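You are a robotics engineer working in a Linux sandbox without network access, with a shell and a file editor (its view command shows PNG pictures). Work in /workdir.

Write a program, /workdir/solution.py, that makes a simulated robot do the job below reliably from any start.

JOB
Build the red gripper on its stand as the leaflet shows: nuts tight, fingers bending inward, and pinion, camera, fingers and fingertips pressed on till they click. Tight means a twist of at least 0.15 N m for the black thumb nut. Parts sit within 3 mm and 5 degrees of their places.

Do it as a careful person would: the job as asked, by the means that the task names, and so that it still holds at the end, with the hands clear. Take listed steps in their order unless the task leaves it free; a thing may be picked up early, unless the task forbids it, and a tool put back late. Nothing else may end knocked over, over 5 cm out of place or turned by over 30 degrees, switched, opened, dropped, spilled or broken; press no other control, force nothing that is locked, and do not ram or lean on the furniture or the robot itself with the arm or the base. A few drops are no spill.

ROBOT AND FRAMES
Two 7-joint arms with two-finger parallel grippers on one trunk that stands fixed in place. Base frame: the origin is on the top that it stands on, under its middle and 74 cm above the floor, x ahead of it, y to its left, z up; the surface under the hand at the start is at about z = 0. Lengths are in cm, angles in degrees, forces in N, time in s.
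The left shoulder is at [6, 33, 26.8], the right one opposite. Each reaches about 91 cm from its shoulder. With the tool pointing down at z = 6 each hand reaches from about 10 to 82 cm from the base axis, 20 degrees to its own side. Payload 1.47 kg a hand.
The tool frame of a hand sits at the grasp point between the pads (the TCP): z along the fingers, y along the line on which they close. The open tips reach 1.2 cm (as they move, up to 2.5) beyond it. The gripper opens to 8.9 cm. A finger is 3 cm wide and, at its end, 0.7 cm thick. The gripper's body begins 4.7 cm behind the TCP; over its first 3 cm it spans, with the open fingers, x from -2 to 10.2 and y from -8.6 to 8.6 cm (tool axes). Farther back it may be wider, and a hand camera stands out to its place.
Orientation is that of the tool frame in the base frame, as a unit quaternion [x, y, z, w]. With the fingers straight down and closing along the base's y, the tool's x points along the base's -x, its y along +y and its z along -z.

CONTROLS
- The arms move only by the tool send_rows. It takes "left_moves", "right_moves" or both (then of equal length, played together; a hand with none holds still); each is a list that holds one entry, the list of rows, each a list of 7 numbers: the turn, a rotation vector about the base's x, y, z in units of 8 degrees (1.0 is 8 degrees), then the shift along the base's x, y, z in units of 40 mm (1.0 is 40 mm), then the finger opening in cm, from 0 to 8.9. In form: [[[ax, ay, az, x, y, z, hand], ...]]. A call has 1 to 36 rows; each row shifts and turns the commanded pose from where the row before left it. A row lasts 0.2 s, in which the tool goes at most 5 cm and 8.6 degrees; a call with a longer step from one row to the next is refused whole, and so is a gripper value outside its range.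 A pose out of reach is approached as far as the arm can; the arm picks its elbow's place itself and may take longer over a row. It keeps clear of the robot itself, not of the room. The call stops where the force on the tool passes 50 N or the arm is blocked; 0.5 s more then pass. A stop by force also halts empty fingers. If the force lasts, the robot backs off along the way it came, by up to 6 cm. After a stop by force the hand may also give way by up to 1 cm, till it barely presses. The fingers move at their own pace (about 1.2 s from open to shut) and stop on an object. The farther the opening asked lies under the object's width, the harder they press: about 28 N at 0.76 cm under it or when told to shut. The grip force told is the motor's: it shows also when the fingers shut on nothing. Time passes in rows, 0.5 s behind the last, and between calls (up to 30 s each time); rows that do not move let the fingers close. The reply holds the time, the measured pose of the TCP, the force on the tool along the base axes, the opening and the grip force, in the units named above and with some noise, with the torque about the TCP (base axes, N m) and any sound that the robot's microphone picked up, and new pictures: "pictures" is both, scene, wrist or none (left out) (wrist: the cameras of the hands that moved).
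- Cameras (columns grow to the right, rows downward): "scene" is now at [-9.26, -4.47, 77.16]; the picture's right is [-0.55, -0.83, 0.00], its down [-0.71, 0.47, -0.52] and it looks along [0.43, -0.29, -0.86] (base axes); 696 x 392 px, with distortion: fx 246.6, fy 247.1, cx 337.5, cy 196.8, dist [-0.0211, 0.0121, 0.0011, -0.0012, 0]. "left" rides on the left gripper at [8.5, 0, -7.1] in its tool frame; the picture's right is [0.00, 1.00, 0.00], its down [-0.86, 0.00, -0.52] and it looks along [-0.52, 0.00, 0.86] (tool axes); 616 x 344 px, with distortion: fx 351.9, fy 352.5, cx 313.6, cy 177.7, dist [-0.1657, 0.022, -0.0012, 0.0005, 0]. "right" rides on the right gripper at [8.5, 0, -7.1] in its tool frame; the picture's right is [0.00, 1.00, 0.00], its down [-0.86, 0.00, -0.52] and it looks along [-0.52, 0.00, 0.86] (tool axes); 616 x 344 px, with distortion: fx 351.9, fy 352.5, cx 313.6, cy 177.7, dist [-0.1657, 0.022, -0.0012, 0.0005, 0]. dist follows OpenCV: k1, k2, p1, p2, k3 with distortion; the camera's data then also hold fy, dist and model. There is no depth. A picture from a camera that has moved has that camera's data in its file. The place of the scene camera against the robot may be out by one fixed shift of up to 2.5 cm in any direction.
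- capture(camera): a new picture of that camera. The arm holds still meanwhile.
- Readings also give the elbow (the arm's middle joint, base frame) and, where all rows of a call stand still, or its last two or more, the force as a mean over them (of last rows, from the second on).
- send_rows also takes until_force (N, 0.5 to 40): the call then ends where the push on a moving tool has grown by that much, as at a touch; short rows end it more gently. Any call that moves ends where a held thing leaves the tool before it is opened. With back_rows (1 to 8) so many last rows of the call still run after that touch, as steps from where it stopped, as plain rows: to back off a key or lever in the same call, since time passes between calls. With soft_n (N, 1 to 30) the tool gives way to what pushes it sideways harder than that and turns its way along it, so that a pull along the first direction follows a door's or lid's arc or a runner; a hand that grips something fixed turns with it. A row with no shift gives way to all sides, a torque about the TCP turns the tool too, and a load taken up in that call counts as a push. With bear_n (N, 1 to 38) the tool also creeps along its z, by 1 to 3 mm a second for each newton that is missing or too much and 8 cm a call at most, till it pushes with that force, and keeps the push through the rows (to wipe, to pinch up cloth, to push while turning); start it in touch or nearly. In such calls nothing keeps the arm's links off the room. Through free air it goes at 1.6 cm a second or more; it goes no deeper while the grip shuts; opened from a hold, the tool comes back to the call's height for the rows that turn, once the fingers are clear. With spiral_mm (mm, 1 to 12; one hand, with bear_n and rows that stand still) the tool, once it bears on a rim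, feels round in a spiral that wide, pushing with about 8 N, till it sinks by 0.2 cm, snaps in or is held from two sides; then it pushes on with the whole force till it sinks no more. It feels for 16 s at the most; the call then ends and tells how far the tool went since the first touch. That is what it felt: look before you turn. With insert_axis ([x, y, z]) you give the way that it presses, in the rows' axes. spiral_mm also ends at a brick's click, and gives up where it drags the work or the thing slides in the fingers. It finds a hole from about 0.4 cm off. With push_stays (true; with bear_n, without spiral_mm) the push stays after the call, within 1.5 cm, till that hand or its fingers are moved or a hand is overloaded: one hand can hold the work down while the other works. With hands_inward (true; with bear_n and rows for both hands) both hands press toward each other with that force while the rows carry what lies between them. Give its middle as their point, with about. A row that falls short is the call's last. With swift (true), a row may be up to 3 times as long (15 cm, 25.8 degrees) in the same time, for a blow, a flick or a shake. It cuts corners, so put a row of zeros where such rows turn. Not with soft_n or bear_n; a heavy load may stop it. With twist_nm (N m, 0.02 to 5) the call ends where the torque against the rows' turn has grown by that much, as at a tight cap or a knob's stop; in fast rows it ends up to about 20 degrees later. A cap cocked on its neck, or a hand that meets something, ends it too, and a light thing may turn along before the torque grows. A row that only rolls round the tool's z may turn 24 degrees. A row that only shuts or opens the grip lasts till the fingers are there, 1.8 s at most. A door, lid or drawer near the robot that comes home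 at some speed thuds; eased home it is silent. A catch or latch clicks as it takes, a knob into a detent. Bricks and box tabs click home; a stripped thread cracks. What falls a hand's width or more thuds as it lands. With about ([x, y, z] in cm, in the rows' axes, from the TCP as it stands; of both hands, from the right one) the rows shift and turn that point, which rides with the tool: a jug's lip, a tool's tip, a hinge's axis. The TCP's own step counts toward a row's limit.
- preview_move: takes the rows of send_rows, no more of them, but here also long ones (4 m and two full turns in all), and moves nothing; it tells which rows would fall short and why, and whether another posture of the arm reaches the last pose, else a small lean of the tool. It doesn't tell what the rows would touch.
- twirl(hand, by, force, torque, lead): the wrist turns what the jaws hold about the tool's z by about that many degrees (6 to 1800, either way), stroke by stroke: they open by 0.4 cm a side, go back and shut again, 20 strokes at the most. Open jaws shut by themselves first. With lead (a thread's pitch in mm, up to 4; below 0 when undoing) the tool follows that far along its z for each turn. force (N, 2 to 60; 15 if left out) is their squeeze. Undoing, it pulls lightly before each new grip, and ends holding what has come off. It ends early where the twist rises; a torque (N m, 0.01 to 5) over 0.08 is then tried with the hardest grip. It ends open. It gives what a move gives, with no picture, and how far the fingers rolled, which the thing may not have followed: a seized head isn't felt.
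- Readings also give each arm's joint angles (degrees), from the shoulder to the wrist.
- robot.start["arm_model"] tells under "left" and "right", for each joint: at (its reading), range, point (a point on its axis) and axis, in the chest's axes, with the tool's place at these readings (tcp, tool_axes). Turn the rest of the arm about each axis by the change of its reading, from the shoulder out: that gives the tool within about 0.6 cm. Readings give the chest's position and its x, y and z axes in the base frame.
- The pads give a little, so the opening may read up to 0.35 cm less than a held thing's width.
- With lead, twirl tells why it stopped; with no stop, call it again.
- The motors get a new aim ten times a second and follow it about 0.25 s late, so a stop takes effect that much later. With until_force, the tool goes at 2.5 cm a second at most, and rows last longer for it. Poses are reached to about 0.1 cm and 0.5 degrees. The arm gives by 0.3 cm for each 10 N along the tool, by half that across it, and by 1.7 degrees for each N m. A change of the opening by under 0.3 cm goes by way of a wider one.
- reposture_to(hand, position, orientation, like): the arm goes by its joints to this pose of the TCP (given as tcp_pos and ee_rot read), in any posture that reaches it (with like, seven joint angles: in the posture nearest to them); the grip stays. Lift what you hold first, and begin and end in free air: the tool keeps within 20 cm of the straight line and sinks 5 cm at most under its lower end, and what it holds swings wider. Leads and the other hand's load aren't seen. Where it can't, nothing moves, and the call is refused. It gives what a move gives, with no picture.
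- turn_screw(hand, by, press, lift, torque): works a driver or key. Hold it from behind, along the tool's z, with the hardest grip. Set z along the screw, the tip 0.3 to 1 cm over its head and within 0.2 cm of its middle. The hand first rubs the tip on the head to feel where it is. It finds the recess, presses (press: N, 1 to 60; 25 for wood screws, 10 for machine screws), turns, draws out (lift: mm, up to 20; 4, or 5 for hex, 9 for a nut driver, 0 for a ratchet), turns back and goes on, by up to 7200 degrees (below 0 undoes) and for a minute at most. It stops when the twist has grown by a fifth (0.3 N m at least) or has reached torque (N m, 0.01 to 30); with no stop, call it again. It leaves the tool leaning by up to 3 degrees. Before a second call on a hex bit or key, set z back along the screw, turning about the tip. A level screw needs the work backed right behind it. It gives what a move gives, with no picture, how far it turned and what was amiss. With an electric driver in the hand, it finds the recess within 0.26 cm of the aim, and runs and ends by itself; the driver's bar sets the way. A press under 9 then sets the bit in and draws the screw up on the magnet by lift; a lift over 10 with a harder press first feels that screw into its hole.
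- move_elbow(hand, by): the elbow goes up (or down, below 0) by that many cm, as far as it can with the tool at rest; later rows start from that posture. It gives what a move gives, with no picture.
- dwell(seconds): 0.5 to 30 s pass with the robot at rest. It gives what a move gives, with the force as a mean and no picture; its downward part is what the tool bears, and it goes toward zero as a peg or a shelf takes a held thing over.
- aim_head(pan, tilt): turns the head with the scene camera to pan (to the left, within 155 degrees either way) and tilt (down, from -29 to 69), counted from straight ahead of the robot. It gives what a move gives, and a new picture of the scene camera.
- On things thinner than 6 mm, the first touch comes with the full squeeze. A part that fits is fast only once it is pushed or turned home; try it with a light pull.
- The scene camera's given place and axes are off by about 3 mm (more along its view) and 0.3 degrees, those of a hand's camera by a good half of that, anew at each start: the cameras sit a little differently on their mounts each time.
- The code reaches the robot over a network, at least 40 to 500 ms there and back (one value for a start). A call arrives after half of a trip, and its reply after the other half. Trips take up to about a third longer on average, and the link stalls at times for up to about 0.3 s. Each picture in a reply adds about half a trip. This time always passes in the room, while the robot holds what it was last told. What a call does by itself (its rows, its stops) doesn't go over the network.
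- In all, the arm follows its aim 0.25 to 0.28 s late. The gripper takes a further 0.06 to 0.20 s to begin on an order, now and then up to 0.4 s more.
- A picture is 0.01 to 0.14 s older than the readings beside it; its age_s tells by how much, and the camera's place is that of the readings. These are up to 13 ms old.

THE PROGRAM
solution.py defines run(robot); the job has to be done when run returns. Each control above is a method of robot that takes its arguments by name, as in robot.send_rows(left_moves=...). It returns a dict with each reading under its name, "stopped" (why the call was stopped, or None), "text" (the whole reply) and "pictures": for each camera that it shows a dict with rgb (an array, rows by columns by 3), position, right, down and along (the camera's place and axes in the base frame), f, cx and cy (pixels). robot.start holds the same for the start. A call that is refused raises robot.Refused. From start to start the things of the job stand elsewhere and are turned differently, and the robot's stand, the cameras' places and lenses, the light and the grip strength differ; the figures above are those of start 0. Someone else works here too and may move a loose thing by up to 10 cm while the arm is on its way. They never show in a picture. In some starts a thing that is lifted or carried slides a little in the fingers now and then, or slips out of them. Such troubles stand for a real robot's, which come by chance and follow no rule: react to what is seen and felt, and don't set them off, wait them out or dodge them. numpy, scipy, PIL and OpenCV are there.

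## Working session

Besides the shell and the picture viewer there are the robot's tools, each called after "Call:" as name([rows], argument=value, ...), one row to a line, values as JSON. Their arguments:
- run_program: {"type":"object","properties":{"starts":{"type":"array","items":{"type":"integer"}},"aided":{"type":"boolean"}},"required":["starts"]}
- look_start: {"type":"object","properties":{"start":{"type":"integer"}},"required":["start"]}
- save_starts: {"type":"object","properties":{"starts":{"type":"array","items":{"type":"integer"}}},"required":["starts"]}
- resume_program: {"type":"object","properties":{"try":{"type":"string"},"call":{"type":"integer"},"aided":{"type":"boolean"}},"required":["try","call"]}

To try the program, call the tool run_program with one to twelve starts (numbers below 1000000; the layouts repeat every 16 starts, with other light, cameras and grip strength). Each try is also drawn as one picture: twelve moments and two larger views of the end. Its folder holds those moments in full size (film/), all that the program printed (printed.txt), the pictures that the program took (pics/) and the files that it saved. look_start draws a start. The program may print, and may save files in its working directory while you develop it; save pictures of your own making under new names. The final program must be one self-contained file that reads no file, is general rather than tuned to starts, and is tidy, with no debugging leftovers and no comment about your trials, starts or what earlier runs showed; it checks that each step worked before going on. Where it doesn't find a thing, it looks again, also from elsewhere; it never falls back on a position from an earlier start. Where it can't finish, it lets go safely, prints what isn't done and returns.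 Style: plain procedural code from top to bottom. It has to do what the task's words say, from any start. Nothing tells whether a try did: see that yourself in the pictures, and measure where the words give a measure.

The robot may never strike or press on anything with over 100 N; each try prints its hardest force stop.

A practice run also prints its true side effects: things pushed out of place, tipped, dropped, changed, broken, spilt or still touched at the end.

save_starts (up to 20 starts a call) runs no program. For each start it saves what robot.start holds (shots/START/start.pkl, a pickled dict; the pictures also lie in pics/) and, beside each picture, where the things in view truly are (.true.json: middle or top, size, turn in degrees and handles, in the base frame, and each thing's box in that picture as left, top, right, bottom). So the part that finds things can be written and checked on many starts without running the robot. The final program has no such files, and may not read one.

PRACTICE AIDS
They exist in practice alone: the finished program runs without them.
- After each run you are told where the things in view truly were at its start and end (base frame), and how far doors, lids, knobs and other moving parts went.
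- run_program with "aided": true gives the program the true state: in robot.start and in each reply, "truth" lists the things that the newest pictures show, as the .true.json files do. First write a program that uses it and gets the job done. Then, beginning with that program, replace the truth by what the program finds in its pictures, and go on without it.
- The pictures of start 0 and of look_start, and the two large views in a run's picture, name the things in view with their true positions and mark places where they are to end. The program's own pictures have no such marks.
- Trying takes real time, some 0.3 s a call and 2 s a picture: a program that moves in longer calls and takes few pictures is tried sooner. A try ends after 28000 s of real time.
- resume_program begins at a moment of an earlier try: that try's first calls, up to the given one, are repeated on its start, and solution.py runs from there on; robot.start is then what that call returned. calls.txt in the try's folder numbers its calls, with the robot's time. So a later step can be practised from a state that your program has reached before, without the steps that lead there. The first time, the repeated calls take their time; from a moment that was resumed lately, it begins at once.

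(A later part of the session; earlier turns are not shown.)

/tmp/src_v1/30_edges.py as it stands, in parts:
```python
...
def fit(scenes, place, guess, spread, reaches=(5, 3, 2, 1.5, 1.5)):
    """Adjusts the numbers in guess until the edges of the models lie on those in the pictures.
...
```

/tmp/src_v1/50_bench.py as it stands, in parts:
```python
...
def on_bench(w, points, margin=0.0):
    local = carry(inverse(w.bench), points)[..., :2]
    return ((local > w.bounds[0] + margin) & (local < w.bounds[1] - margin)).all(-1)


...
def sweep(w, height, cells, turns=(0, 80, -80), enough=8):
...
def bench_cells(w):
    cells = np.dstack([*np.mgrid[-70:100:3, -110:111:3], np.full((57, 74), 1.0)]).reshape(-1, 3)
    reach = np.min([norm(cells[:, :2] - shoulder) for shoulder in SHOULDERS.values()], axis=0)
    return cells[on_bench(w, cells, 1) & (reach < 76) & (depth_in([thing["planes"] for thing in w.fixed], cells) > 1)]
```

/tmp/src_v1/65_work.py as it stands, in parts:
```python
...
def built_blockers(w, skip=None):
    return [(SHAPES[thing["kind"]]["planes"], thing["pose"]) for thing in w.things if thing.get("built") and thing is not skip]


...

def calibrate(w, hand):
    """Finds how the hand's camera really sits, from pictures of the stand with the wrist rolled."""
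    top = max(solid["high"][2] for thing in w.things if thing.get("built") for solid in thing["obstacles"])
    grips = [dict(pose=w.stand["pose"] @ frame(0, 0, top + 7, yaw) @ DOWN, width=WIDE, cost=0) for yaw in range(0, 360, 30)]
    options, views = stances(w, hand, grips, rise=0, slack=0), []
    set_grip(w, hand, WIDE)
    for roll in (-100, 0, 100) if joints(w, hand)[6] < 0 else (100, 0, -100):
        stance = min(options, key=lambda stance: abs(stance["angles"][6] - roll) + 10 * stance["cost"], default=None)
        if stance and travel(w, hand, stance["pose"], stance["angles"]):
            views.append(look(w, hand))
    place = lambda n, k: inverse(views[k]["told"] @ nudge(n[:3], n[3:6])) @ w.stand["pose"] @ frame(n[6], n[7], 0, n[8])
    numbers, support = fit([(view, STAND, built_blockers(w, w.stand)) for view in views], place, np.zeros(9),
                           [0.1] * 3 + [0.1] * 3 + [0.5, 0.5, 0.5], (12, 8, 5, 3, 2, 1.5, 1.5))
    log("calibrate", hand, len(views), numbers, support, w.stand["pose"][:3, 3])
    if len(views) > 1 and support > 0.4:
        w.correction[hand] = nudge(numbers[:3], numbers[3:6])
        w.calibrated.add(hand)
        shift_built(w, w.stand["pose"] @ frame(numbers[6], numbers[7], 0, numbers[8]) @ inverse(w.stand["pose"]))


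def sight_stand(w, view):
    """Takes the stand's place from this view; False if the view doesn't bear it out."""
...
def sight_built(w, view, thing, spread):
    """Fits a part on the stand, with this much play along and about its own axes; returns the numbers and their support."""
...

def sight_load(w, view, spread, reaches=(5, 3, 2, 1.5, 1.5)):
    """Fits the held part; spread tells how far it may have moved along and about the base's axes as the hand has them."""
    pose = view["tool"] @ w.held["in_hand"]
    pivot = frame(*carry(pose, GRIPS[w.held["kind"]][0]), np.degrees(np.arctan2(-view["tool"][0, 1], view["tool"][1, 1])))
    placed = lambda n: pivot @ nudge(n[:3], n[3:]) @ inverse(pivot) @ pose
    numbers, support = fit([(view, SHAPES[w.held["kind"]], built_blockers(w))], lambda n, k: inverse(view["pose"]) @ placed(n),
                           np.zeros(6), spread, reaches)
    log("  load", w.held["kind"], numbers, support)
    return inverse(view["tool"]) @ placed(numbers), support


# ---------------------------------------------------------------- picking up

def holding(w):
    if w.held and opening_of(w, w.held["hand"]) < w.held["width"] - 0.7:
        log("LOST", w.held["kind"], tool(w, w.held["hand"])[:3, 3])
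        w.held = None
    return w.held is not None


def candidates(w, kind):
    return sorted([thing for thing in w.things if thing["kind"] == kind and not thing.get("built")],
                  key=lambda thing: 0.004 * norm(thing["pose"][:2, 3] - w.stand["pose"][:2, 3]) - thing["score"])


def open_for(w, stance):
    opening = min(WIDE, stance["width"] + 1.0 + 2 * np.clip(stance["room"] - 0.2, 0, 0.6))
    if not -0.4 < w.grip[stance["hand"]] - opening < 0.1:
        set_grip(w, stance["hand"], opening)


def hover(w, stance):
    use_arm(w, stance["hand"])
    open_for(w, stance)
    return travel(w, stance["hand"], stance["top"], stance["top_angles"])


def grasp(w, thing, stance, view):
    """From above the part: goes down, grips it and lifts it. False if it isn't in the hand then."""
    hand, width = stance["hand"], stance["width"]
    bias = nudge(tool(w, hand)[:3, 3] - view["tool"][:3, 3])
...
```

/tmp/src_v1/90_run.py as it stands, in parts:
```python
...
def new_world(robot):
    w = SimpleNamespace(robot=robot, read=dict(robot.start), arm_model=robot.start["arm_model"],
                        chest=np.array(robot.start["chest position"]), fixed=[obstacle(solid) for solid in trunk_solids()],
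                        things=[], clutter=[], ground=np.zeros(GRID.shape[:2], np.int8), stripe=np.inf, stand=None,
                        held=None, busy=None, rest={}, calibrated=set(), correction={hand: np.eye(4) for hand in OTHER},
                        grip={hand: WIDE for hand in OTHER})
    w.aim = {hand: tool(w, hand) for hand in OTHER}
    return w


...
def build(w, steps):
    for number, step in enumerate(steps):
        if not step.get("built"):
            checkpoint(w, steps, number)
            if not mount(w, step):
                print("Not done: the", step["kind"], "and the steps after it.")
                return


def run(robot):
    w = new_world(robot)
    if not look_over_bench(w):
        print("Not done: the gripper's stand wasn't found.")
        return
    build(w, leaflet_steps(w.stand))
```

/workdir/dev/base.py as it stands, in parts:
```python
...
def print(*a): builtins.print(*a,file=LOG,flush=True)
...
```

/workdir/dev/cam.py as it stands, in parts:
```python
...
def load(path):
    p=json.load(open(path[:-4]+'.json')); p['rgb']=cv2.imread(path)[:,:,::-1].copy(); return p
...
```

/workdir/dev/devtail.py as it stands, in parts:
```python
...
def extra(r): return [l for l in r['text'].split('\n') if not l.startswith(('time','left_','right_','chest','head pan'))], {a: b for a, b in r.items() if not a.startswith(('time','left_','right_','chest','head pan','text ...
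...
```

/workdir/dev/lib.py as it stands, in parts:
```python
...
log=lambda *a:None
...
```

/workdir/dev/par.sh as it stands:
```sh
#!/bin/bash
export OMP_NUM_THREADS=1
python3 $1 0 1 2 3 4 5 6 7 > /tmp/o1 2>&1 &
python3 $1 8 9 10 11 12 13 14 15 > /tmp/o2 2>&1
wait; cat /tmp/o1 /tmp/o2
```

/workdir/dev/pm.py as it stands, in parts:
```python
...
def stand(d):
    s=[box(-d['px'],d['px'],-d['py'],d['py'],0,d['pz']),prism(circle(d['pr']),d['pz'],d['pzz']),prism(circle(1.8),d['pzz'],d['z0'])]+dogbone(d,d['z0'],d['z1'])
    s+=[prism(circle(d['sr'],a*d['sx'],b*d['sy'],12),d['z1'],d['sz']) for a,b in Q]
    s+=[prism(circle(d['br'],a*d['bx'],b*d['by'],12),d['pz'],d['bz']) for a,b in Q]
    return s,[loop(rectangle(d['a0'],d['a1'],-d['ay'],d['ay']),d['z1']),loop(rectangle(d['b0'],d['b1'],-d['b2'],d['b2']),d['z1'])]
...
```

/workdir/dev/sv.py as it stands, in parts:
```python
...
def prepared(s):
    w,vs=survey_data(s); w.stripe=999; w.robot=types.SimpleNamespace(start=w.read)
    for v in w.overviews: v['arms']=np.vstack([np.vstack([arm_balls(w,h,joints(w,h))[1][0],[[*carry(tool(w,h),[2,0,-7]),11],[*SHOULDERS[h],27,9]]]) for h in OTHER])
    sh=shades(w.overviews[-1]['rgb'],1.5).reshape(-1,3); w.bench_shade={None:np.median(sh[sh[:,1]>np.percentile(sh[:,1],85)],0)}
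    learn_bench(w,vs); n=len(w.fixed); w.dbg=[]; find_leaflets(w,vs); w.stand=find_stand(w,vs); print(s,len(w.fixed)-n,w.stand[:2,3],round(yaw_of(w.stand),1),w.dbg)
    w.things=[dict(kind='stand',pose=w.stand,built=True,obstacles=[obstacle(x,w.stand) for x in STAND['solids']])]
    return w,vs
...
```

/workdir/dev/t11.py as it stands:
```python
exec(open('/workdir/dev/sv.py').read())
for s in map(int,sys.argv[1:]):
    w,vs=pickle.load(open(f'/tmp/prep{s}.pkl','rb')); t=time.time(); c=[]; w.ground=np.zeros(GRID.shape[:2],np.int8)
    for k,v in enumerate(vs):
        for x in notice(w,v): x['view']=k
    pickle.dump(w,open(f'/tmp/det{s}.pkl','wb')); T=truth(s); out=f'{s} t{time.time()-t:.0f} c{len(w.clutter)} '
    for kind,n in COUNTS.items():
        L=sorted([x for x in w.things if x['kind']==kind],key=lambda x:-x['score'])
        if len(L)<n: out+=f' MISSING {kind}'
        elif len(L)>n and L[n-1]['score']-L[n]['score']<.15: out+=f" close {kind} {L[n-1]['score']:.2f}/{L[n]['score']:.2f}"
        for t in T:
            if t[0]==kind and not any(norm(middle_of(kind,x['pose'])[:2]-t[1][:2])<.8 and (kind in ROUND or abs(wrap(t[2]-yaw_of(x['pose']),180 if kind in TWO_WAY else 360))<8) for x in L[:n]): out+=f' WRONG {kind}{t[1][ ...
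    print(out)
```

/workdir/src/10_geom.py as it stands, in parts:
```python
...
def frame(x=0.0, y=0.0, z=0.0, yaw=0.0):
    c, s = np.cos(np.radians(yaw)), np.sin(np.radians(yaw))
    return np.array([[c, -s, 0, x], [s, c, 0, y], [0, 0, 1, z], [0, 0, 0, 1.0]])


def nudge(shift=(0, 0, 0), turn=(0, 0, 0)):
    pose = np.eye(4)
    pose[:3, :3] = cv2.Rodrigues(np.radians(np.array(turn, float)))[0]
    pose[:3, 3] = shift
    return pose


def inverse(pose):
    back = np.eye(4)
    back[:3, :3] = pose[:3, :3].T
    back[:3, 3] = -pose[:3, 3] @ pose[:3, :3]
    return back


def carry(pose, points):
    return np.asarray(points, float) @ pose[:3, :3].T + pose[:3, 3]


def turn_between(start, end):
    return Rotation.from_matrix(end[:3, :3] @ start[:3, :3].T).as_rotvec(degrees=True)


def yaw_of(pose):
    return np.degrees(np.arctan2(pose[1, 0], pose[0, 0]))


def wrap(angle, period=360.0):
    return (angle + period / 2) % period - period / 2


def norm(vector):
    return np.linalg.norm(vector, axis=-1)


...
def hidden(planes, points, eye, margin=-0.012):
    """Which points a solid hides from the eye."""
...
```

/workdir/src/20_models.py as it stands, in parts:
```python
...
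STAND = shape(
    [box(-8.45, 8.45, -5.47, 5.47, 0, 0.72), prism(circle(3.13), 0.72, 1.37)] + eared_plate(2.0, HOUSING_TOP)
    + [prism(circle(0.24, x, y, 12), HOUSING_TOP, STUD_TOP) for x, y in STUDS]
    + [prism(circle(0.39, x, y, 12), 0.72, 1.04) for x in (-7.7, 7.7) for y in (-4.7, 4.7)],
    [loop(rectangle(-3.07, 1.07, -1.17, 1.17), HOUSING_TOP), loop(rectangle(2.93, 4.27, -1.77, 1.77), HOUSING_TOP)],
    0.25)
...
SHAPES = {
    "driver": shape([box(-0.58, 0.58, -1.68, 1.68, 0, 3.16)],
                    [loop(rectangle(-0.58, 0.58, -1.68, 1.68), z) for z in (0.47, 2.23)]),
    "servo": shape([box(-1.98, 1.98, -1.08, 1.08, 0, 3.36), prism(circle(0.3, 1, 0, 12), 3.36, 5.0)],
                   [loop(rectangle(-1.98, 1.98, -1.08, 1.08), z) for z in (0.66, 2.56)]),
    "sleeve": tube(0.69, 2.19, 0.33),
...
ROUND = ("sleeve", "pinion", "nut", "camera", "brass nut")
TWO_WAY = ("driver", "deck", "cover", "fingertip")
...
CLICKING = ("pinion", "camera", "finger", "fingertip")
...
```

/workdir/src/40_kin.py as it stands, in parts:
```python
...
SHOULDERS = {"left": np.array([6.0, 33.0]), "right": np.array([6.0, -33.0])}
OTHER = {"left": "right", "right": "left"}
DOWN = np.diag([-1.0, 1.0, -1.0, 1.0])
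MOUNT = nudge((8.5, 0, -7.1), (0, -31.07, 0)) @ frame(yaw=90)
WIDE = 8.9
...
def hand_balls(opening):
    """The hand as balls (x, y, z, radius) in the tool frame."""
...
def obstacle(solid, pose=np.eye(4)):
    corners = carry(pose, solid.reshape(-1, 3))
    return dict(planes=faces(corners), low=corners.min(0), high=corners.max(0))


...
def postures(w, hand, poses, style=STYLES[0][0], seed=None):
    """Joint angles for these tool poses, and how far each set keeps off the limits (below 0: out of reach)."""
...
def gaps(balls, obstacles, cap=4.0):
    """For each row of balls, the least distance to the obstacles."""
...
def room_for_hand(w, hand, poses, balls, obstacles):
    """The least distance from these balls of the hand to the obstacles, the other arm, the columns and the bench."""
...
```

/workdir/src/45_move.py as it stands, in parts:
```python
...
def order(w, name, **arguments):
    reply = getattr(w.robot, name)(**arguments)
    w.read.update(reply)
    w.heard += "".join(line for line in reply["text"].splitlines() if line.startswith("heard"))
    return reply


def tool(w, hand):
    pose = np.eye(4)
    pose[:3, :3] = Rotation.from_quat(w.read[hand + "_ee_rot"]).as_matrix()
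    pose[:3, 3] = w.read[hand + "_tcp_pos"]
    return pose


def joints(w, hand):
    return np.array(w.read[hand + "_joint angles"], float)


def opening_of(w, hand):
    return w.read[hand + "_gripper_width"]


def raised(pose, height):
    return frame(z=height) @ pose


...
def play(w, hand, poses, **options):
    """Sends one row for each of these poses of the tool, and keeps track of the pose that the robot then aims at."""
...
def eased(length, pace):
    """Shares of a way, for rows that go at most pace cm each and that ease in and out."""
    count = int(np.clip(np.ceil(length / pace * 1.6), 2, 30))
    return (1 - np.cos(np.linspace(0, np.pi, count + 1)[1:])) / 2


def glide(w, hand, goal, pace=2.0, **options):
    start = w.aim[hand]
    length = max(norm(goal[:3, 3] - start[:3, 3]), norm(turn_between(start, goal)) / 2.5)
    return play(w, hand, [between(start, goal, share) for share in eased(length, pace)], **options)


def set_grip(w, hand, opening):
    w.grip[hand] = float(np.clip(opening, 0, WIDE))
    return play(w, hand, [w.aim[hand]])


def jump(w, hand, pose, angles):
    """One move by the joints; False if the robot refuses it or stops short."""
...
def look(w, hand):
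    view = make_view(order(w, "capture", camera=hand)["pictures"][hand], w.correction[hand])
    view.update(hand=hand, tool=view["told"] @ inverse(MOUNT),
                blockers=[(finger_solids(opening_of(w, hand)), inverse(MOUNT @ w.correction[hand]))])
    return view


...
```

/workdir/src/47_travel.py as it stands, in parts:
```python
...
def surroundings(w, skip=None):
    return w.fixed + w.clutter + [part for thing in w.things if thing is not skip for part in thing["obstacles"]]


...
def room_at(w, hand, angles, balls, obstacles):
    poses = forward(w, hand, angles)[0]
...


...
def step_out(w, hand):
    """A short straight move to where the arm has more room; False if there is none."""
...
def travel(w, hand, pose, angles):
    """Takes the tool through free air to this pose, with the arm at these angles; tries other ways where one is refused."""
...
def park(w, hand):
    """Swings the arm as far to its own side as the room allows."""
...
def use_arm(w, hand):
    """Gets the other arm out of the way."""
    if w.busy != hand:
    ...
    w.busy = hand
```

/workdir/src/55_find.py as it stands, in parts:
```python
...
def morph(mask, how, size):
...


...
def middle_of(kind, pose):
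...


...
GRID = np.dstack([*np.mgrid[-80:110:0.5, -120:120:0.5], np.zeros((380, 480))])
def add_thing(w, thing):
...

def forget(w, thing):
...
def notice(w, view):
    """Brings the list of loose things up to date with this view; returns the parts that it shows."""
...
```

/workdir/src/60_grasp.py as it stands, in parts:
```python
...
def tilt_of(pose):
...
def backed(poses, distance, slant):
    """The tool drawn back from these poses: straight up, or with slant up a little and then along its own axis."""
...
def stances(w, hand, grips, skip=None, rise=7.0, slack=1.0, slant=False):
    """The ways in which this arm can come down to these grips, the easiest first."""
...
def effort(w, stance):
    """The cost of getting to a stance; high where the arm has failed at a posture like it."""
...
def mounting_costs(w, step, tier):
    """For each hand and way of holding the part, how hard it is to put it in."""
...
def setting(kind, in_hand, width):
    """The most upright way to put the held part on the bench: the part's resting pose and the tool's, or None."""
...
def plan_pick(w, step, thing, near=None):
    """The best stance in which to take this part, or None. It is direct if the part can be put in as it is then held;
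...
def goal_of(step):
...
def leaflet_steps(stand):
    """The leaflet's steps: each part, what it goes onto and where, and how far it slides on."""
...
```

```bash
cd /workdir && cat > src/62_search.py <<'E'
# ---------------------------------------------------------------- looking again

def candidates(w, kind):
    return sorted([thing for thing in w.things if thing["kind"] == kind and not thing.get("built") and thing["score"] > 0.8],
                  key=lambda thing: 0.004 * norm(thing["pose"][:2, 3] - w.stand["pose"][:2, 3]) - thing["score"])


def peer(w, spot, eyes):
    """A picture of this spot from above and from another side than those of the eyes, or None."""
    walls, poses = [thing["planes"] for thing in w.fixed + [part for thing in w.things if thing.get("built")
                                                            for part in thing["obstacles"]]], []
    target = np.array([[*spot[:2], max(1.0, spot[2])]])
    for distance, slope, yaw in product((23, 30), (0, 18, 36, 50), range(0, 360, 30)):
        eye = frame(*target[0], yaw) @ DOWN @ nudge(turn=(0, 31 - slope, 0)) @ nudge(-MOUNT[:3, 3]) @ MOUNT @ frame(z=-distance)
        if not hidden(walls, target, eye[:3, 3], 0.3)[0]:
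            repeats = sum(norm(eye[:3, 3] - other) < 12 for other in eyes)
            poses.append(dict(pose=eye @ inverse(MOUNT), width=WIDE, cost=distance / 4 + abs(slope - 12) / 12 + 6 * repeats))
    options = [stance for hand in OTHER for stance in stances(w, hand, poses, rise=0, slack=0) if stance["room"] > 1.8]
    for stance in sorted(options, key=lambda stance: stance["cost"] + effort(w, stance))[:3]:
        use_arm(w, stance["hand"])
        if w.grip[stance["hand"]] < WIDE and step_clear(w, stance["hand"], WIDE):
            set_grip(w, stance["hand"], WIDE)
        if travel(w, stance["hand"], stance["pose"], stance["angles"]):
            return look(w, stance["hand"])
    return None


def step_clear(w, hand, opening):
    """Whether the fingers can open this far where the hand is now."""
    return room_for_hand(w, hand, tool(w, hand), hand_balls(opening), surroundings(w))[0] > 0.3


def suspects(w, kind):
    """The places where a missing part of this kind may be, each with a rank: the lower, the likelier."""
    spots = [(-0.2 * number - 0.5, place) for number, (lost, place) in enumerate(w.hints) if lost == kind]
    spots += [(rank + 0.7, place + frame(yaw=yaw)[:3, 0] * 9) for rank, place in spots for yaw in range(0, 360, 90)]
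    spots += [(0.9 - thing["scores"].get(kind, 0) + 0.4 * (thing["sharpness"] > 14), thing["pose"][:3, 3]) for thing in w.things
              if not thing.get("built") and thing["scores"].get(kind, 0) > 0.5]
    size = np.ptp(SHAPES[kind]["corners"], axis=0).max()
    spots += [(0.3 + abs(np.log(norm((lump["high"] - lump["low"])[:2]) / (1.4 * size + 2))) / 2,
               (lump["high"] + lump["low"]) / [2, 2, np.inf]) for lump in w.clutter]
    cells = bench_cells(w)
    unseen = morph(w.ground == 0, cv2.MORPH_OPEN, 3)[tuple(np.int32((cells[:, :2] - GRID[0, 0, :2]) * 2).T)]
    spots += [(0.5, cell) for cell in cells[unseen]]
    return [(rank + norm(place[:2] - w.stand["pose"][:2, 3]) / 70, place) for rank, place in spots if on_bench(w, place)]


def look_for(w, kind):
    """Looks again for a part of this kind, first in the likeliest places and then all over the bench."""
    looked, eyes = np.full((1, 2), np.inf), []
    w.tipped.add(kind)
    for _ in range(16):
        ranks = [(rank + 0.8 * (norm(looked - place[:2]) < 5).sum(), place) for rank, place in suspects(w, kind)]
        if not ranks:
            break
        place = min(ranks, key=lambda pair: pair[0])[1]
        view = peer(w, place, eyes)
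        looked = np.vstack([looked, place[:2]])
        log("  peer", kind, place, view is not None)
        if view:
            eyes.append(view["pose"][:3, 3])
            notice(w, view)
            if candidates(w, kind):
                return True
    for view in sweep(w, 20, bench_cells(w), (0, 90, -90, 160), 4):
        notice(w, view)
        if candidates(w, kind):
            return True
    return False
E
python3 - <<'E'
p='/workdir/src/65_work.py'; s=open(p).read()
a=s.index('def sight_load(')
s=s[:a]+'''def sight_load(w, view, spread, reaches=(5, 3, 2, 1.5, 1.5)):
    """Fits the held part; spread tells how far it may have moved along and about the base's axes as the hand has them."""
    pose = view["tool"] @ w.held["in_hand"]
    pivot = frame(*carry(pose, w.held["point"]), np.degrees(np.arctan2(-view["tool"][0, 1], view["tool"][1, 1])))
    placed = lambda n: pivot @ nudge(n[:3], n[3:]) @ inverse(pivot) @ pose
    numbers, support = fit([(view, SHAPES[w.held["kind"]], built_blockers(w))], lambda n, k: inverse(view["pose"]) @ placed(n),
                           np.zeros(6), spread, reaches)
    log("  load", w.held["kind"], numbers, support)
    return inverse(view["tool"]) @ placed(numbers), numbers, support


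# ---------------------------------------------------------------- picking up and setting down

def holding(w):
    """Whether a part is still between the fingers; where one has slipped out, notes the place."""
    if w.held and opening_of(w, w.held["hand"]) < w.held["opening"] - 0.4:
        log("LOST", w.held["kind"], tool(w, w.held["hand"])[:3, 3])
        w.hints += [(w.held["kind"], place * [1, 1, 0]) for place in (w.held["origin"], tool(w, w.held["hand"])[:3, 3])]
        w.tipped.add(w.held["kind"])
        w.held = None
    return w.held is not None


def open_for(w, stance):
    opening = min(WIDE, stance["width"] + stance["slack"] + 2 * np.clip(stance["room"] - 0.25, 0, 0.6))
    if not -0.4 < w.grip[stance["hand"]] - opening < 0.1:
        set_grip(w, stance["hand"], opening)


def hover(w, stance):
    hand = stance["hand"]
    use_arm(w, hand)
    if hand not in w.calibrated:
        calibrate(w, hand)
    if not step_clear(w, hand, stance["width"] + 2):
        step_out(w, hand)
    open_for(w, stance)
    return travel(w, hand, stance["top"], stance["top_angles"])


def descend(w, stance, bias, beyond=0.0):
    """Down along the stance's way in, till it is there or touches something."""
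    hand, top = stance["hand"], bias @ stance["top"]
    if norm(w.aim[hand][:3, 3] - top[:3, 3]) > 0.7 or norm(turn_between(w.aim[hand], top)) > 4:
        glide(w, hand, top)
    distances = [*np.linspace(stance["rise"], 0.9, int(min(stance["rise"] * 2, 26)))[1:], 0.5, 0.25, 0.08, 0]
    distances += list(np.arange(-0.1, -beyond, -0.1))
    return play(w, hand, [bias @ backed(stance["pose"], distance, stance["slant"]) for distance in distances], until_force=5)


def withdraw(w, stance):
    """Back along the stance's way in, from where the hand is."""
    hand = stance["hand"]
    left = max(1.0, norm(stance["top"][:3, 3] - w.aim[hand][:3, 3]))
    play(w, hand, [backed(w.aim[hand], share * left, stance["slant"]) for share in eased(left, 1.6)])


def grasp(w, thing, stance, view):
    """From above the part: goes down, grips it and lifts it. False if it isn't in the hand then."""
    hand, width, kind = stance["hand"], stance["width"], thing["kind"]
    open_for(w, stance)
    blocked = descend(w, stance, nudge(tool(w, hand)[:3, 3] - view["tool"][:3, 3]))["stopped"]
    log("  down", bool(blocked), tool(w, hand)[:3, 3] - stance["pose"][:3, 3])
    if not blocked:
        opening = w.grip[hand]
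        set_grip(w, hand, max(0, width - 1.5))
        log("  grip", opening_of(w, hand), w.read[hand + "_grasp_force"], w.read[hand + "_wrist_force"])
        if -0.45 < opening_of(w, hand) - width < 0.3:
            view = look(w, hand)
            moved, point = view["tool"] @ inverse(stance["pose"]), carry(thing["pose"], stance["point"])
            gripped = frame(*carry(moved, point)[:2], 0, yaw_of(moved)) @ frame(*-point[:2]) @ thing["pose"]
            w.held = dict(kind=kind, hand=hand, width=width, opening=opening_of(w, hand), point=stance["point"], origin=point,
                          in_hand=inverse(view["tool"]) @ gripped)
            w.held["in_hand"] = sight_load(w, view, [0.3, 0.1, 1e-4, 1e-4, 1e-4, 1e-4 if kind in ROUND else 2], (7, 4, 3, 2, 1.5, 1.5))[0]
            forget(w, thing)
        else:
            set_grip(w, hand, opening)
    if not w.held:
        w.shunned.append((hand, stance["top_angles"]))
    withdraw(w, stance)
    return holding(w)


def let_go(w, stance):
    hand = stance["hand"]
    set_grip(w, hand, w.held["opening"] + np.clip(0.45 + 2 * (stance["room"] - 0.1), 0.55, 1.1))
    w.held = None
    withdraw(w, stance)


def free_spots(w, hand):
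    """Places on the bench with much room around them that are handy for this arm."""
    cells = GRID[::4, ::4].reshape(-1, 3)
    room = cv2.distanceTransform(np.uint8(w.ground < 0), cv2.DIST_L2, 5)[::4, ::4].ravel() / 2 + 2
    for height in (0.5, 9):
        room = np.minimum(room, gaps(np.c_[cells + [0, 0, height], np.zeros(len(cells))][:, None], surroundings(w), 11.0))
    far = {side: norm(cells[:, :2] - SHOULDERS[side]) for side in OTHER}
    score = (room - 0.05 * norm(cells - w.stand["pose"][:3, 3]) - 0.3 * np.maximum(0, np.abs(far[hand] - 42) - 14)
             - 0.05 * np.maximum(0, far[OTHER[hand]] - 60) - 99 * ~on_bench(w, cells, 8))
    for _ in range(6):
        spot = cells[score.argmax()]
        if room[score.argmax()] > 0.5 * np.ptp(SHAPES[w.held["kind"]]["corners"], axis=0).max() + 1.5:
            yield spot, score.max()
        score[norm(cells - spot) < 8] = -999


def set_down(w, step):
    """Puts the held part on the bench, as upright as may be, where it is easy to take again."""
    hand, kind, in_hand = w.held["hand"], w.held["kind"], w.held["in_hand"]
    way = setting(kind, in_hand, w.held["width"])
    if way is None:
        return False
    rest, grip = way
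    places = [(frame(*spot[:2], 0, yaw) @ frame(*-middle_of(kind, rest)[:2]), score)
              for spot, score in free_spots(w, hand) for yaw in range(0, 360, 30)]
    options = stances(w, hand, [dict(pose=place @ grip, width=w.held["width"], cost=-score / 2, part=place @ rest)
                                for place, score in places], slant=True)[:16:2]
    for stance in options:
        again = plan_pick(w, step, dict(kind=kind, pose=stance["part"]))
        stance["total"] = stance["cost"] + (again["total"] if again else 99)
        if again and (again["direct"] or again["tilt"] < tilt_of(rest) - 30):
            stance["total"] -= 20
            break
    for stance in sorted(options, key=lambda stance: stance.get("total", 99))[:4]:
        log("set down", kind, stance["part"][:3, 3], tilt_of(rest), stance["angles"], stance["cost"], stance.get("total"))
        if holding(w) and travel(w, hand, stance["top"], stance["top_angles"]):
            descend(w, stance, np.eye(4), 0.45)
            if holding(w):
                let_go(w, stance)
                add_thing(w, dict(kind=kind, pose=stance["part"], score=1.3, scores={kind: 1.3}, merit=0.9, sharpness=0))
                return True
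    return False


def fetch(w, step):
    """Finds a part for this step and takes it in a grip with which it can be put in."""
    kind = step["kind"]
    for attempt in range(20):
        if not candidates(w, kind) and not look_for(w, kind):
            return False
        thing = candidates(w, kind)[0]
        stance = plan_pick(w, step, thing)
        if stance is None:
            log("no pick", kind, thing["pose"][:2, 3])
            thing.update(score=thing["score"] - 0.3, merit=0)
            w.hints.append((kind, thing["pose"][:3, 3]))
            continue
        log("fetch", kind, stance["hand"], thing["pose"][:2, 3], tilt_of(thing["pose"]), thing["score"], stance["key"], stance["angles"], stance["direct"], stance["total"], stance["room"])
        if not hover(w, stance):
            continue
        view = look(w, stance["hand"])
        seen = [part for part in notice(w, view) if part["kind"] == kind
                and norm(middle_of(kind, part["pose"]) - middle_of(kind, thing["pose"])) < 1.5]
        log("  seen", [(t["pose"][:2, 3], t["agreement"], t["support"], t["marks"]) for t in seen])
        if not seen:
            thing.update(score=thing["score"] - 0.3, merit=thing["merit"] - 0.3)
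            w.hints.append((kind, thing["pose"][:3, 3]))
            w.shunned.append((stance["hand"], stance["top_angles"]))
            continue
        exact = plan_pick(w, step, seen[0], stance)
        if exact and exact["total"] < stance["total"] + 4 and np.abs(exact["top_angles"] - joints(w, stance["hand"])).max() < 35:
            if grasp(w, seen[0], exact, view) and (exact["direct"] or not set_down(w, step)) and holding(w):
                return True
    return False


# ---------------------------------------------------------------- putting in

def seat_for(w, step, pose):
    """The tool's pose when the held part is in its place, with the part turned as little as may be from this pose."""
    goal = goal_of(step)
    period = 1e-6 if step["kind"] in ROUND else 180 if step["kind"] in TWO_WAY else 360
    turn = yaw_of(pose) - yaw_of(goal)
    return goal @ frame(yaw=turn - wrap(turn, period)) @ inverse(w.held["in_hand"])


def bring(w, step):
    """Carries the held part to above its place; returns the stance, or None."""
    hand, kind = w.held["hand"], step["kind"]
    yaws = range(0, 360, 15 if kind in ROUND else 180 if kind in TWO_WAY else 360)
    grips = [dict(pose=goal_of(step) @ frame(yaw=yaw) @ inverse(w.held["in_hand"]), width=w.held["width"]) for yaw in yaws]
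    for grip in grips:
        eye = (grip["pose"] @ MOUNT)[:2, 3]
        grip["cost"] = -(w.stand["pose"][:2, 3] - grip["pose"][:2, 3]) @ (grip["pose"][:2, 3] - eye) / 150
    rise = stack_top(w) + 2.5 - goal_of(step)[2, 3]
    for stance in (stances(w, hand, grips, rise=rise, slack=0.7) or stances(w, hand, grips, rise=rise, slack=0.3))[:4]:
        log("bring", stance["top"][:3, 3], stance["angles"], stance["cost"], stance["room"])
        if travel(w, hand, stance["top"], stance["top_angles"]):
            return stance
        if not holding(w):
            break
    return None


def settle_at(w, hand, pose, tries):
    """Brings the held part as exactly as may be to where it is with the tool at this pose, a short way off."""
    reach = 0.8 * np.abs(SHAPES[w.held["kind"]]["corners"][:, :2]).max()
    for _ in range(tries):
        now = tool(w, hand)
        miss, turn = now[:3, 3] - pose[:3, 3], np.radians(turn_between(now, pose))
        if norm(miss[:2]) + reach * abs(turn[2]) * (w.held["kind"] not in ROUND) < 0.05 and abs(miss[2]) < 0.25 and norm(turn) < 0.015:
            break
        goal = nudge(pose[:3, 3], np.degrees(turn)) @ nudge(-w.aim[hand][:3, 3]) @ w.aim[hand]
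        if not jump(w, hand, goal, postures(w, hand, goal, seed=joints(w, hand))[0][0]):
            glide(w, hand, goal)
    log("  settled", tool(w, hand)[:3, 3] - pose[:3, 3], turn_between(pose, tool(w, hand)))


def line_up(w, step, height, first):
    """Measures the stand and the held part in one picture, and sets the part this high over its place."""
    hand, base = w.held["hand"], step["base"]
    view = look(w, hand)
    sight_stand(w, view)
    if base is not w.stand and first:
        numbers, support = sight_built(w, view, base, [0.08, 0.04, 1e-4, 0.3])
        if support > 0.45:
            base["pose"] = base["pose"] @ frame(*numbers)
    in_hand, numbers, support = sight_load(w, view, [0.3, 0.02, 0.3, 1e-3, 4, 1e-3], (9, 6, 4, 3, 2, 1.5, 1.5))
    if support > 0.3 and (norm(numbers[:3]) > 0.25 or abs(numbers[4]) > 2.5):
        log("SLID")
        w.held["in_hand"] = in_hand
    seat = seat_for(w, step, view["tool"] @ w.held["in_hand"]) @ inverse(view["tool"]) @ tool(w, hand)
    log("  off", seat[:3, 3] - tool(w, hand)[:3, 3], turn_between(tool(w, hand), seat))
    settle_at(w, hand, raised(seat, height), 1 if first else 2)
    return seat


def sink(w, step, seat, lowest, force):
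    """Straight down, slowly where the part meets the rim and the bottom, unless the push grows by force first."""
    hand = w.held["hand"]
    heights = [w.aim[hand][2, 3] - seat[2, 3]]
    while heights[-1] > lowest and len(heights) < 36:
        heights.append(heights[-1] - (0.4 if 0.9 < heights[-1] < step["depth"] - 0.3 else 0.1))
    if heights[1:]:
        play(w, hand, [raised(w.aim[hand], height - heights[0]) for height in heights[1:]], until_force=force)
    log("  sink", force, tool(w, hand)[:3, 3] - seat[:3, 3], w.read[hand + "_wrist_force"], bool(w.read["stopped"]), w.heard)
    return tool(w, hand)[2, 3] - seat[2, 3]


def screw_on(w, hand):
    """Turns the nut till it is tight."""
    for _ in range(2):
        reply = order(w, "twirl", hand=hand, by=1800, force=15, torque=0.22, lead=0.8)
        log("  twirl", tool(w, hand)[:3, 3], extra(reply))
        w.aim[hand], w.grip[hand] = tool(w, hand), opening_of(w, hand)
        if reply["stopped"]:
            return True
    return False


def insert(w, step):
    """Lines the held part up and pushes it home. False if it has slipped out or won't go in."""
    hand, depth, kind = w.held["hand"], step["depth"], step["kind"]
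    allowed = 0.8 if kind == "nut" else 0.25
    for attempt in range(3):
        for first in (True, False):
            if not holding(w):
                return False
            seat = line_up(w, step, depth + 0.3, first)
        w.heard = ""
        left = sink(w, step, seat, -0.4, 4)
        if holding(w) and left > max(allowed, 0.5 * depth * (kind in CLICKING)) and "snap" not in w.heard:
            reply = play(w, hand, [w.aim[hand]] * 2, bear_n=10, spiral_mm=3, insert_axis=[0, 0, -1])
            left = tool(w, hand)[2, 3] - seat[2, 3]
            log("  spiral", tool(w, hand)[:3, 3] - seat[:3, 3], extra(reply)[0])
        for force in (12, 28):
            if kind in CLICKING and "snap" not in w.heard and holding(w):
                left = sink(w, step, seat, -1.2, force)
        if not holding(w):
            return False
        if "snap" in w.heard if kind in CLICKING else left < allowed:
            return screw_on(w, hand) or True if kind == "nut" else True
        glide(w, hand, raised(w.aim[hand], depth + 2.5 - left), 1.0)
    return False


def seated(w, step, hand):
    """Whether a picture shows the part in its place; notes exactly where it is."""
    view = look(w, hand)
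    step.update(pose=goal_of(step), built=True)
    add_thing(w, step)
    sight_stand(w, view)
    numbers, support = sight_built(w, view, step, [0.1, 0.1, 1e-4, 1e-4 if step["kind"] in ROUND else 1])
    sight_built(w, view, step, [0.003, 0.003, 0.3, 1e-4])
    if support > 0.4:
        step["pose"] = step["pose"] @ frame(*numbers)
    return True


def mount(w, step):
    for attempt in range(6):
        if not fetch(w, step):
            return False
        stance = bring(w, step)
        if stance and insert(w, step):
            let_go(w, stance)
            if seated(w, step, stance["hand"]):
                return True
        elif holding(w) and not set_down(w, step) and holding(w):
            return False
        elif stance and tool(w, stance["hand"])[2, 3] < stance["top"][2, 3] - 1 and norm((tool(w, stance["hand"]) - stance["top"])[:2, 3]) < 2:
            withdraw(w, stance)
    return False
'''
s=s.replace('''def calibrate(w, hand):
    """Finds how the hand's camera really sits, from pictures of the stand with the wrist rolled."""
    top = max(solid["high"][2] for thing in w.things if thing.get("built") for solid in thing["obstacles"])
    grips = [dict(pose=w.stand["pose"] @ frame(0, 0, top + 7, yaw)''','''def stack_top(w):
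    return max(solid["high"][2] for thing in w.things if thing.get("built") for solid in thing["obstacles"])


def calibrate(w, hand):
    """Finds how the hand's camera really sits, from pictures of the stand with the wrist rolled."""
    grips = [dict(pose=w.stand["pose"] @ frame(0, 0, stack_top(w) + 7, yaw)''')
open(p,'w').write(s)
p='/workdir/src/90_run.py'; s=open(p).read()
s=s.replace('''                        grip={hand: WIDE for hand in OTHER})''','''                        grip={hand: WIDE for hand in OTHER}, heard="", hints=[], tipped=set(), shunned=[])''')
s=s.replace('''            if not mount(w, step):''','''            w.hints, w.shunned = [hint for hint in w.hints if hint[0] != steps[number - 1]["kind"] or hint[0] == step["kind"]], []
            if not mount(w, step):''')
s=s.replace('''    build(w, leaflet_steps(w.stand))''','''    build(w, leaflet_steps(w.stand))
    if not w.held:
        park(w, w.busy)''')
open(p,'w').write(s)
p='/workdir/dev/sv.py'; s=open(p).read()
s=s.replace("w.things=[dict(kind='stand',pose=w.stand,built=True,obstacles=[obstacle(x,w.stand) for x in STAND['solids']])]","w.stand=add_thing(w,dict(kind='stand',pose=w.stand,built=True)); w.hints=[]; w.tipped=set(); w.shunned=[]")
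open(p,'w').write(s)
E
cat > dev/t19.py <<'E'
exec(open('/workdir/dev/sv.py').read())
for s in map(int,sys.argv[1:]):
    w=pickle.load(open(f'/tmp/det{s}.pkl','rb')); w.busy='left'; w.rest={}; t0=time.time()
    for h,side in (('left',1),('right',-1)):
        w.rest[OTHER[h]]=w.rest.get(OTHER[h],postures(w,OTHER[h],frame(*SHOULDERS[OTHER[h]],38,-side*60)@frame(31,0,0,180)@DOWN)[0][0])
        poses=[frame(*SHOULDERS[h],38,side*b)@frame(31,0,0,180)@DOWN for b in range(-50,111,10)]; a=postures(w,h,poses)[0]
        free=room_at(w,h,a,hand_balls(WIDE),w.fixed)>3.5; k=free.argmax()
        while k+1<len(a) and free[k+1]: k+=1
        w.rest[h]=a[k]
    out=f'{s}:'
    for step in leaflet_steps(w.stand):
        L=candidates(w,step['kind'])
        if not mounting_costs(w,step,0) and not mounting_costs(w,step,1): out+=f" NOMOUNT-{step['kind']}"
        elif L:
            p=plan_pick(w,step,L[0]); at=L[0]['pose'][:2,3].round().astype(int)
            if p is None: out+=f" NOPICK-{step['kind']}{at}"
            else:
                w.busy=p['hand']
                if p['total']>12 or not p['direct']: out+=f" {'' if p['direct'] else 'RE-'}{step['kind']}{at}[{p['hand'][0]} J3={p['angles'][2]:.0f} {p['key']} r{p['room']:.1f} {p['total']:.0f}]"
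        else: out+=' MISSING-'+step['kind']
        if L: forget(w,L[0])
        step.update(pose=goal_of(step),built=True); add_thing(w,step)
    print(out,f'{time.time()-t0:.0f}s')
E
dev/par.sh dev/t14.py >/dev/null; dev/par.sh dev/t11.py; dev/par.sh dev/t19.py
```

```text
0 t15 c15  MISSING pinion WRONG pinion[31.1 -7. ] close camera 1.46/1.36
1 t12 c14 
2 t11 c13 
3 t14 c14  close camera 1.48/1.42
4 t11 c12  close camera 1.48/1.39
5 t11 c13 
6 t14 c14 
7 t12 c10  MISSING pinion WRONG pinion[43.6 37.9]
8 t10 c5  MISSING pinion WRONG pinion[33.4 33.5]
9 t13 c17 
10 t14 c14  WRONG sleeve[44.9 25.4] WRONG slider[49.7 18.4]
11 t12 c12  close camera 1.48/1.39
12 t12 c15  close camera 1.40/1.34
13 t13 c14 
14 t12 c18  MISSING pinion close camera 1.36/1.25
15 t10 c6 
0: RE-driver[ 21 -26][l J3=0 (0, 0, 15, 0, 0) r1.7 15] sleeve[ 22 -43][r J3=0 (0, 0, -15, 0.45, 0.7) r0.5 17] sleeve[ 10 -46][r J3=-35 (0, 0, 0, 0, 0) r1.4 14] sleeve[ 17 -25][r J3=-35 (0, 0, 0, 0, 0) r1.1 16] MISSING-pinion slider[ 20 -32][r J3=-35 (1, 180, 0, 0, 0) r0.8 16] RE-nut[ 10 -42][r J3=0 (0, 0, -30, 0, 0) r0.5 21] 24s
1: driver[21 36][l J3=-35 (0, 0, 0, 0, 0.7) r1.6 15] sleeve[19 40][l J3=-35 (0, 0, 0, 0, 0) r2.6 16] RE-nut[12 24][r J3=0 (0, 0, -15, 0.45, 0) r0.7 18] nut[ 24 -27][l J3=45 (0, 0, 0, 0, 0) r4.0 13] 30s
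2: slider[20 37][l J3=-35 (1, 0, 0, 0, 0.7) r1.3 14] RE-finger[20 19][r J3=0 (2, 0, 0, -0.9, 0) r2.4 21] 18s
3: RE-nut[ 23 -34][r J3=-35 (0, 0, 0, 0.9, 0.7) r0.4 25] RE-finger[  7 -21][r J3=0 (0, 0, -30, -0.45, 0) r0.7 21] 11s
4: driver[39 46][l J3=0 (1, 0, 0, 0.45, 0.7) r0.6 13] sleeve[23 55][l J3=0 (0, 0, -15, 0, 0) r3.8 12] RE-deck[ 2 48][l J3=0 (0, 0, -30, 0, 0) r3.2 16] RE-slider[24 43][l J3=0 (1, 180, -15, 0, 0) r2.9 14] RE-finger[17 10][r J3=0 (2, 0, 0, 0, 0) r1.5 17] 24s
5: fingertip[14 24][r J3=0 (0, 0, -15, 0.9, 0) r1.7 13] 24s
6: servo[ 16 -25][l J3=0 (0, 180, -15, 0, 0) r1.6 12] sleeve[ 7 -4][l J3=0 (0, 0, -15, 0.9, 0) r0.1 17] nut[ 21 -39][r J3=-35 (0, 0, 0, 0, 0) r1.9 15] NOPICK-fingertip[ 11 -41] 17s
7: servo[18 19][r J3=0 (0, 0, -15, 0, 0.7) r0.4 14] sleeve[66 23][l J3=0 (0, 0, 15, -0.9, 0) r0.3 17] MISSING-pinion fingertip[26 24][r J3=45 (0, 0, -15, 0, 0.7) r0.6 21] 16s
8: MISSING-pinion RE-nut[15 25][r J3=0 (0, 0, -15, 0, 0) r0.8 17] nut[ -1 -15][l J3=45 (0, 0, 0, 0, 0) r4.0 14] finger[ 6 21][r J3=0 (0, 180, -15, 0, 0) r1.5 12] 25s
9: servo[ 11 -20][l J3=0 (0, 0, -15, 0, 0) r3.2 14] RE-pinion[  6 -23][r J3=0 (0, 0, -30, 0, 0) r0.1 29] RE-nut[ 23 -44][r J3=0 (0, 0, -30, 0.9, 0) r0.2 23] RE-fingertip[ 19 -36][r J3=0 (1, 0, 45, -0.45, 0) r0.4 23] 30s
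10: servo[20 33][r J3=0 (1, 0, -15, 0, 0) r1.4 15] slider[ 8 -5][l J3=0 (1, 180, -15, 0.45, 0) r0.3 14] nut[ 1 20][l J3=-35 (0, 0, 0, 0, 0) r0.8 16] nut[  2 -12][l J3=45 (0, 0, 0, 0, 0) r3.5 12] finger[18 14][r J3=0 (0, 0, 0, 0.45, 0.7) r0.2 13] 23s
11: servo[ 7 51][l J3=0 (1, 0, -15, 0, 0) r4.0 16] sleeve[26 57][l J3=0 (0, 0, -15, 0, 0) r2.6 12] NOPICK-pinion[10 26] RE-nut[  8 -22][l J3=0 (0, 0, -15, 0.45, 0) r0.8 23] RE-nut[31 11][l J3=0 (0, 0, -15, 0, 0) r0.5 15] camera[16 22][r J3=0 (0, 0, 15, 0, 0) r0.4 15] 21s
12: sleeve[20 39][r J3=0 (0, 0, 15, -0.45, 0) r0.8 14] pinion[21 49][l J3=0 (0, 0, -15, 0, 0) r4.0 15] RE-nut[36 16][l J3=0 (0, 0, -15, 0, 0) r0.7 15] camera[19 36][r J3=0 (0, 0, -15, 0, 0) r2.4 14] 22s
13: pinion[ 17 -24][l J3=0 (0, 0, 15, 0, 0) r1.3 13] RE-nut[ 13 -23][l J3=0 (0, 0, -15, 0, 0) r1.3 16] nut[ 21 -49][r J3=-45 (0, 0, 0, 0, 0) r4.0 15] finger[ 30 -40][r J3=0 (0, 180, -15, 0, 0) r0.4 12] 18s
14: servo[ 5 14][r J3=0 (1, 180, 0, 0, 0.7) r3.9 12] sleeve[-4 21][r J3=45 (0, 0, -15, 0, 0) r2.5 16] sleeve[28 40][r J3=0 (0, 0, -15, 0, 0) r0.6 12] MISSING-pinion slider[  5 -18][r J3=-35 (1, 180, 0, 0, 0) r1.4 14] slider[17 45][l J3=0 (1, 0, -15, 0, 0.7) r2.8 16] RE-nut[ 17 -35][l J3=0 (0, 0, -30, 0, 0) r1.2 17] 27s
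15: driver[36 23][l J3=0 (1, 0, 0, 0.45, 0.7) r0.3 14] cover[ 19 -25][l J3=0 (0, 0, 0, -0.9, 0) r0.4 14] RE-nut[-6 -6][r J3=0 (0, 0, -15, 0, 0) r0.6 16] 16s
```

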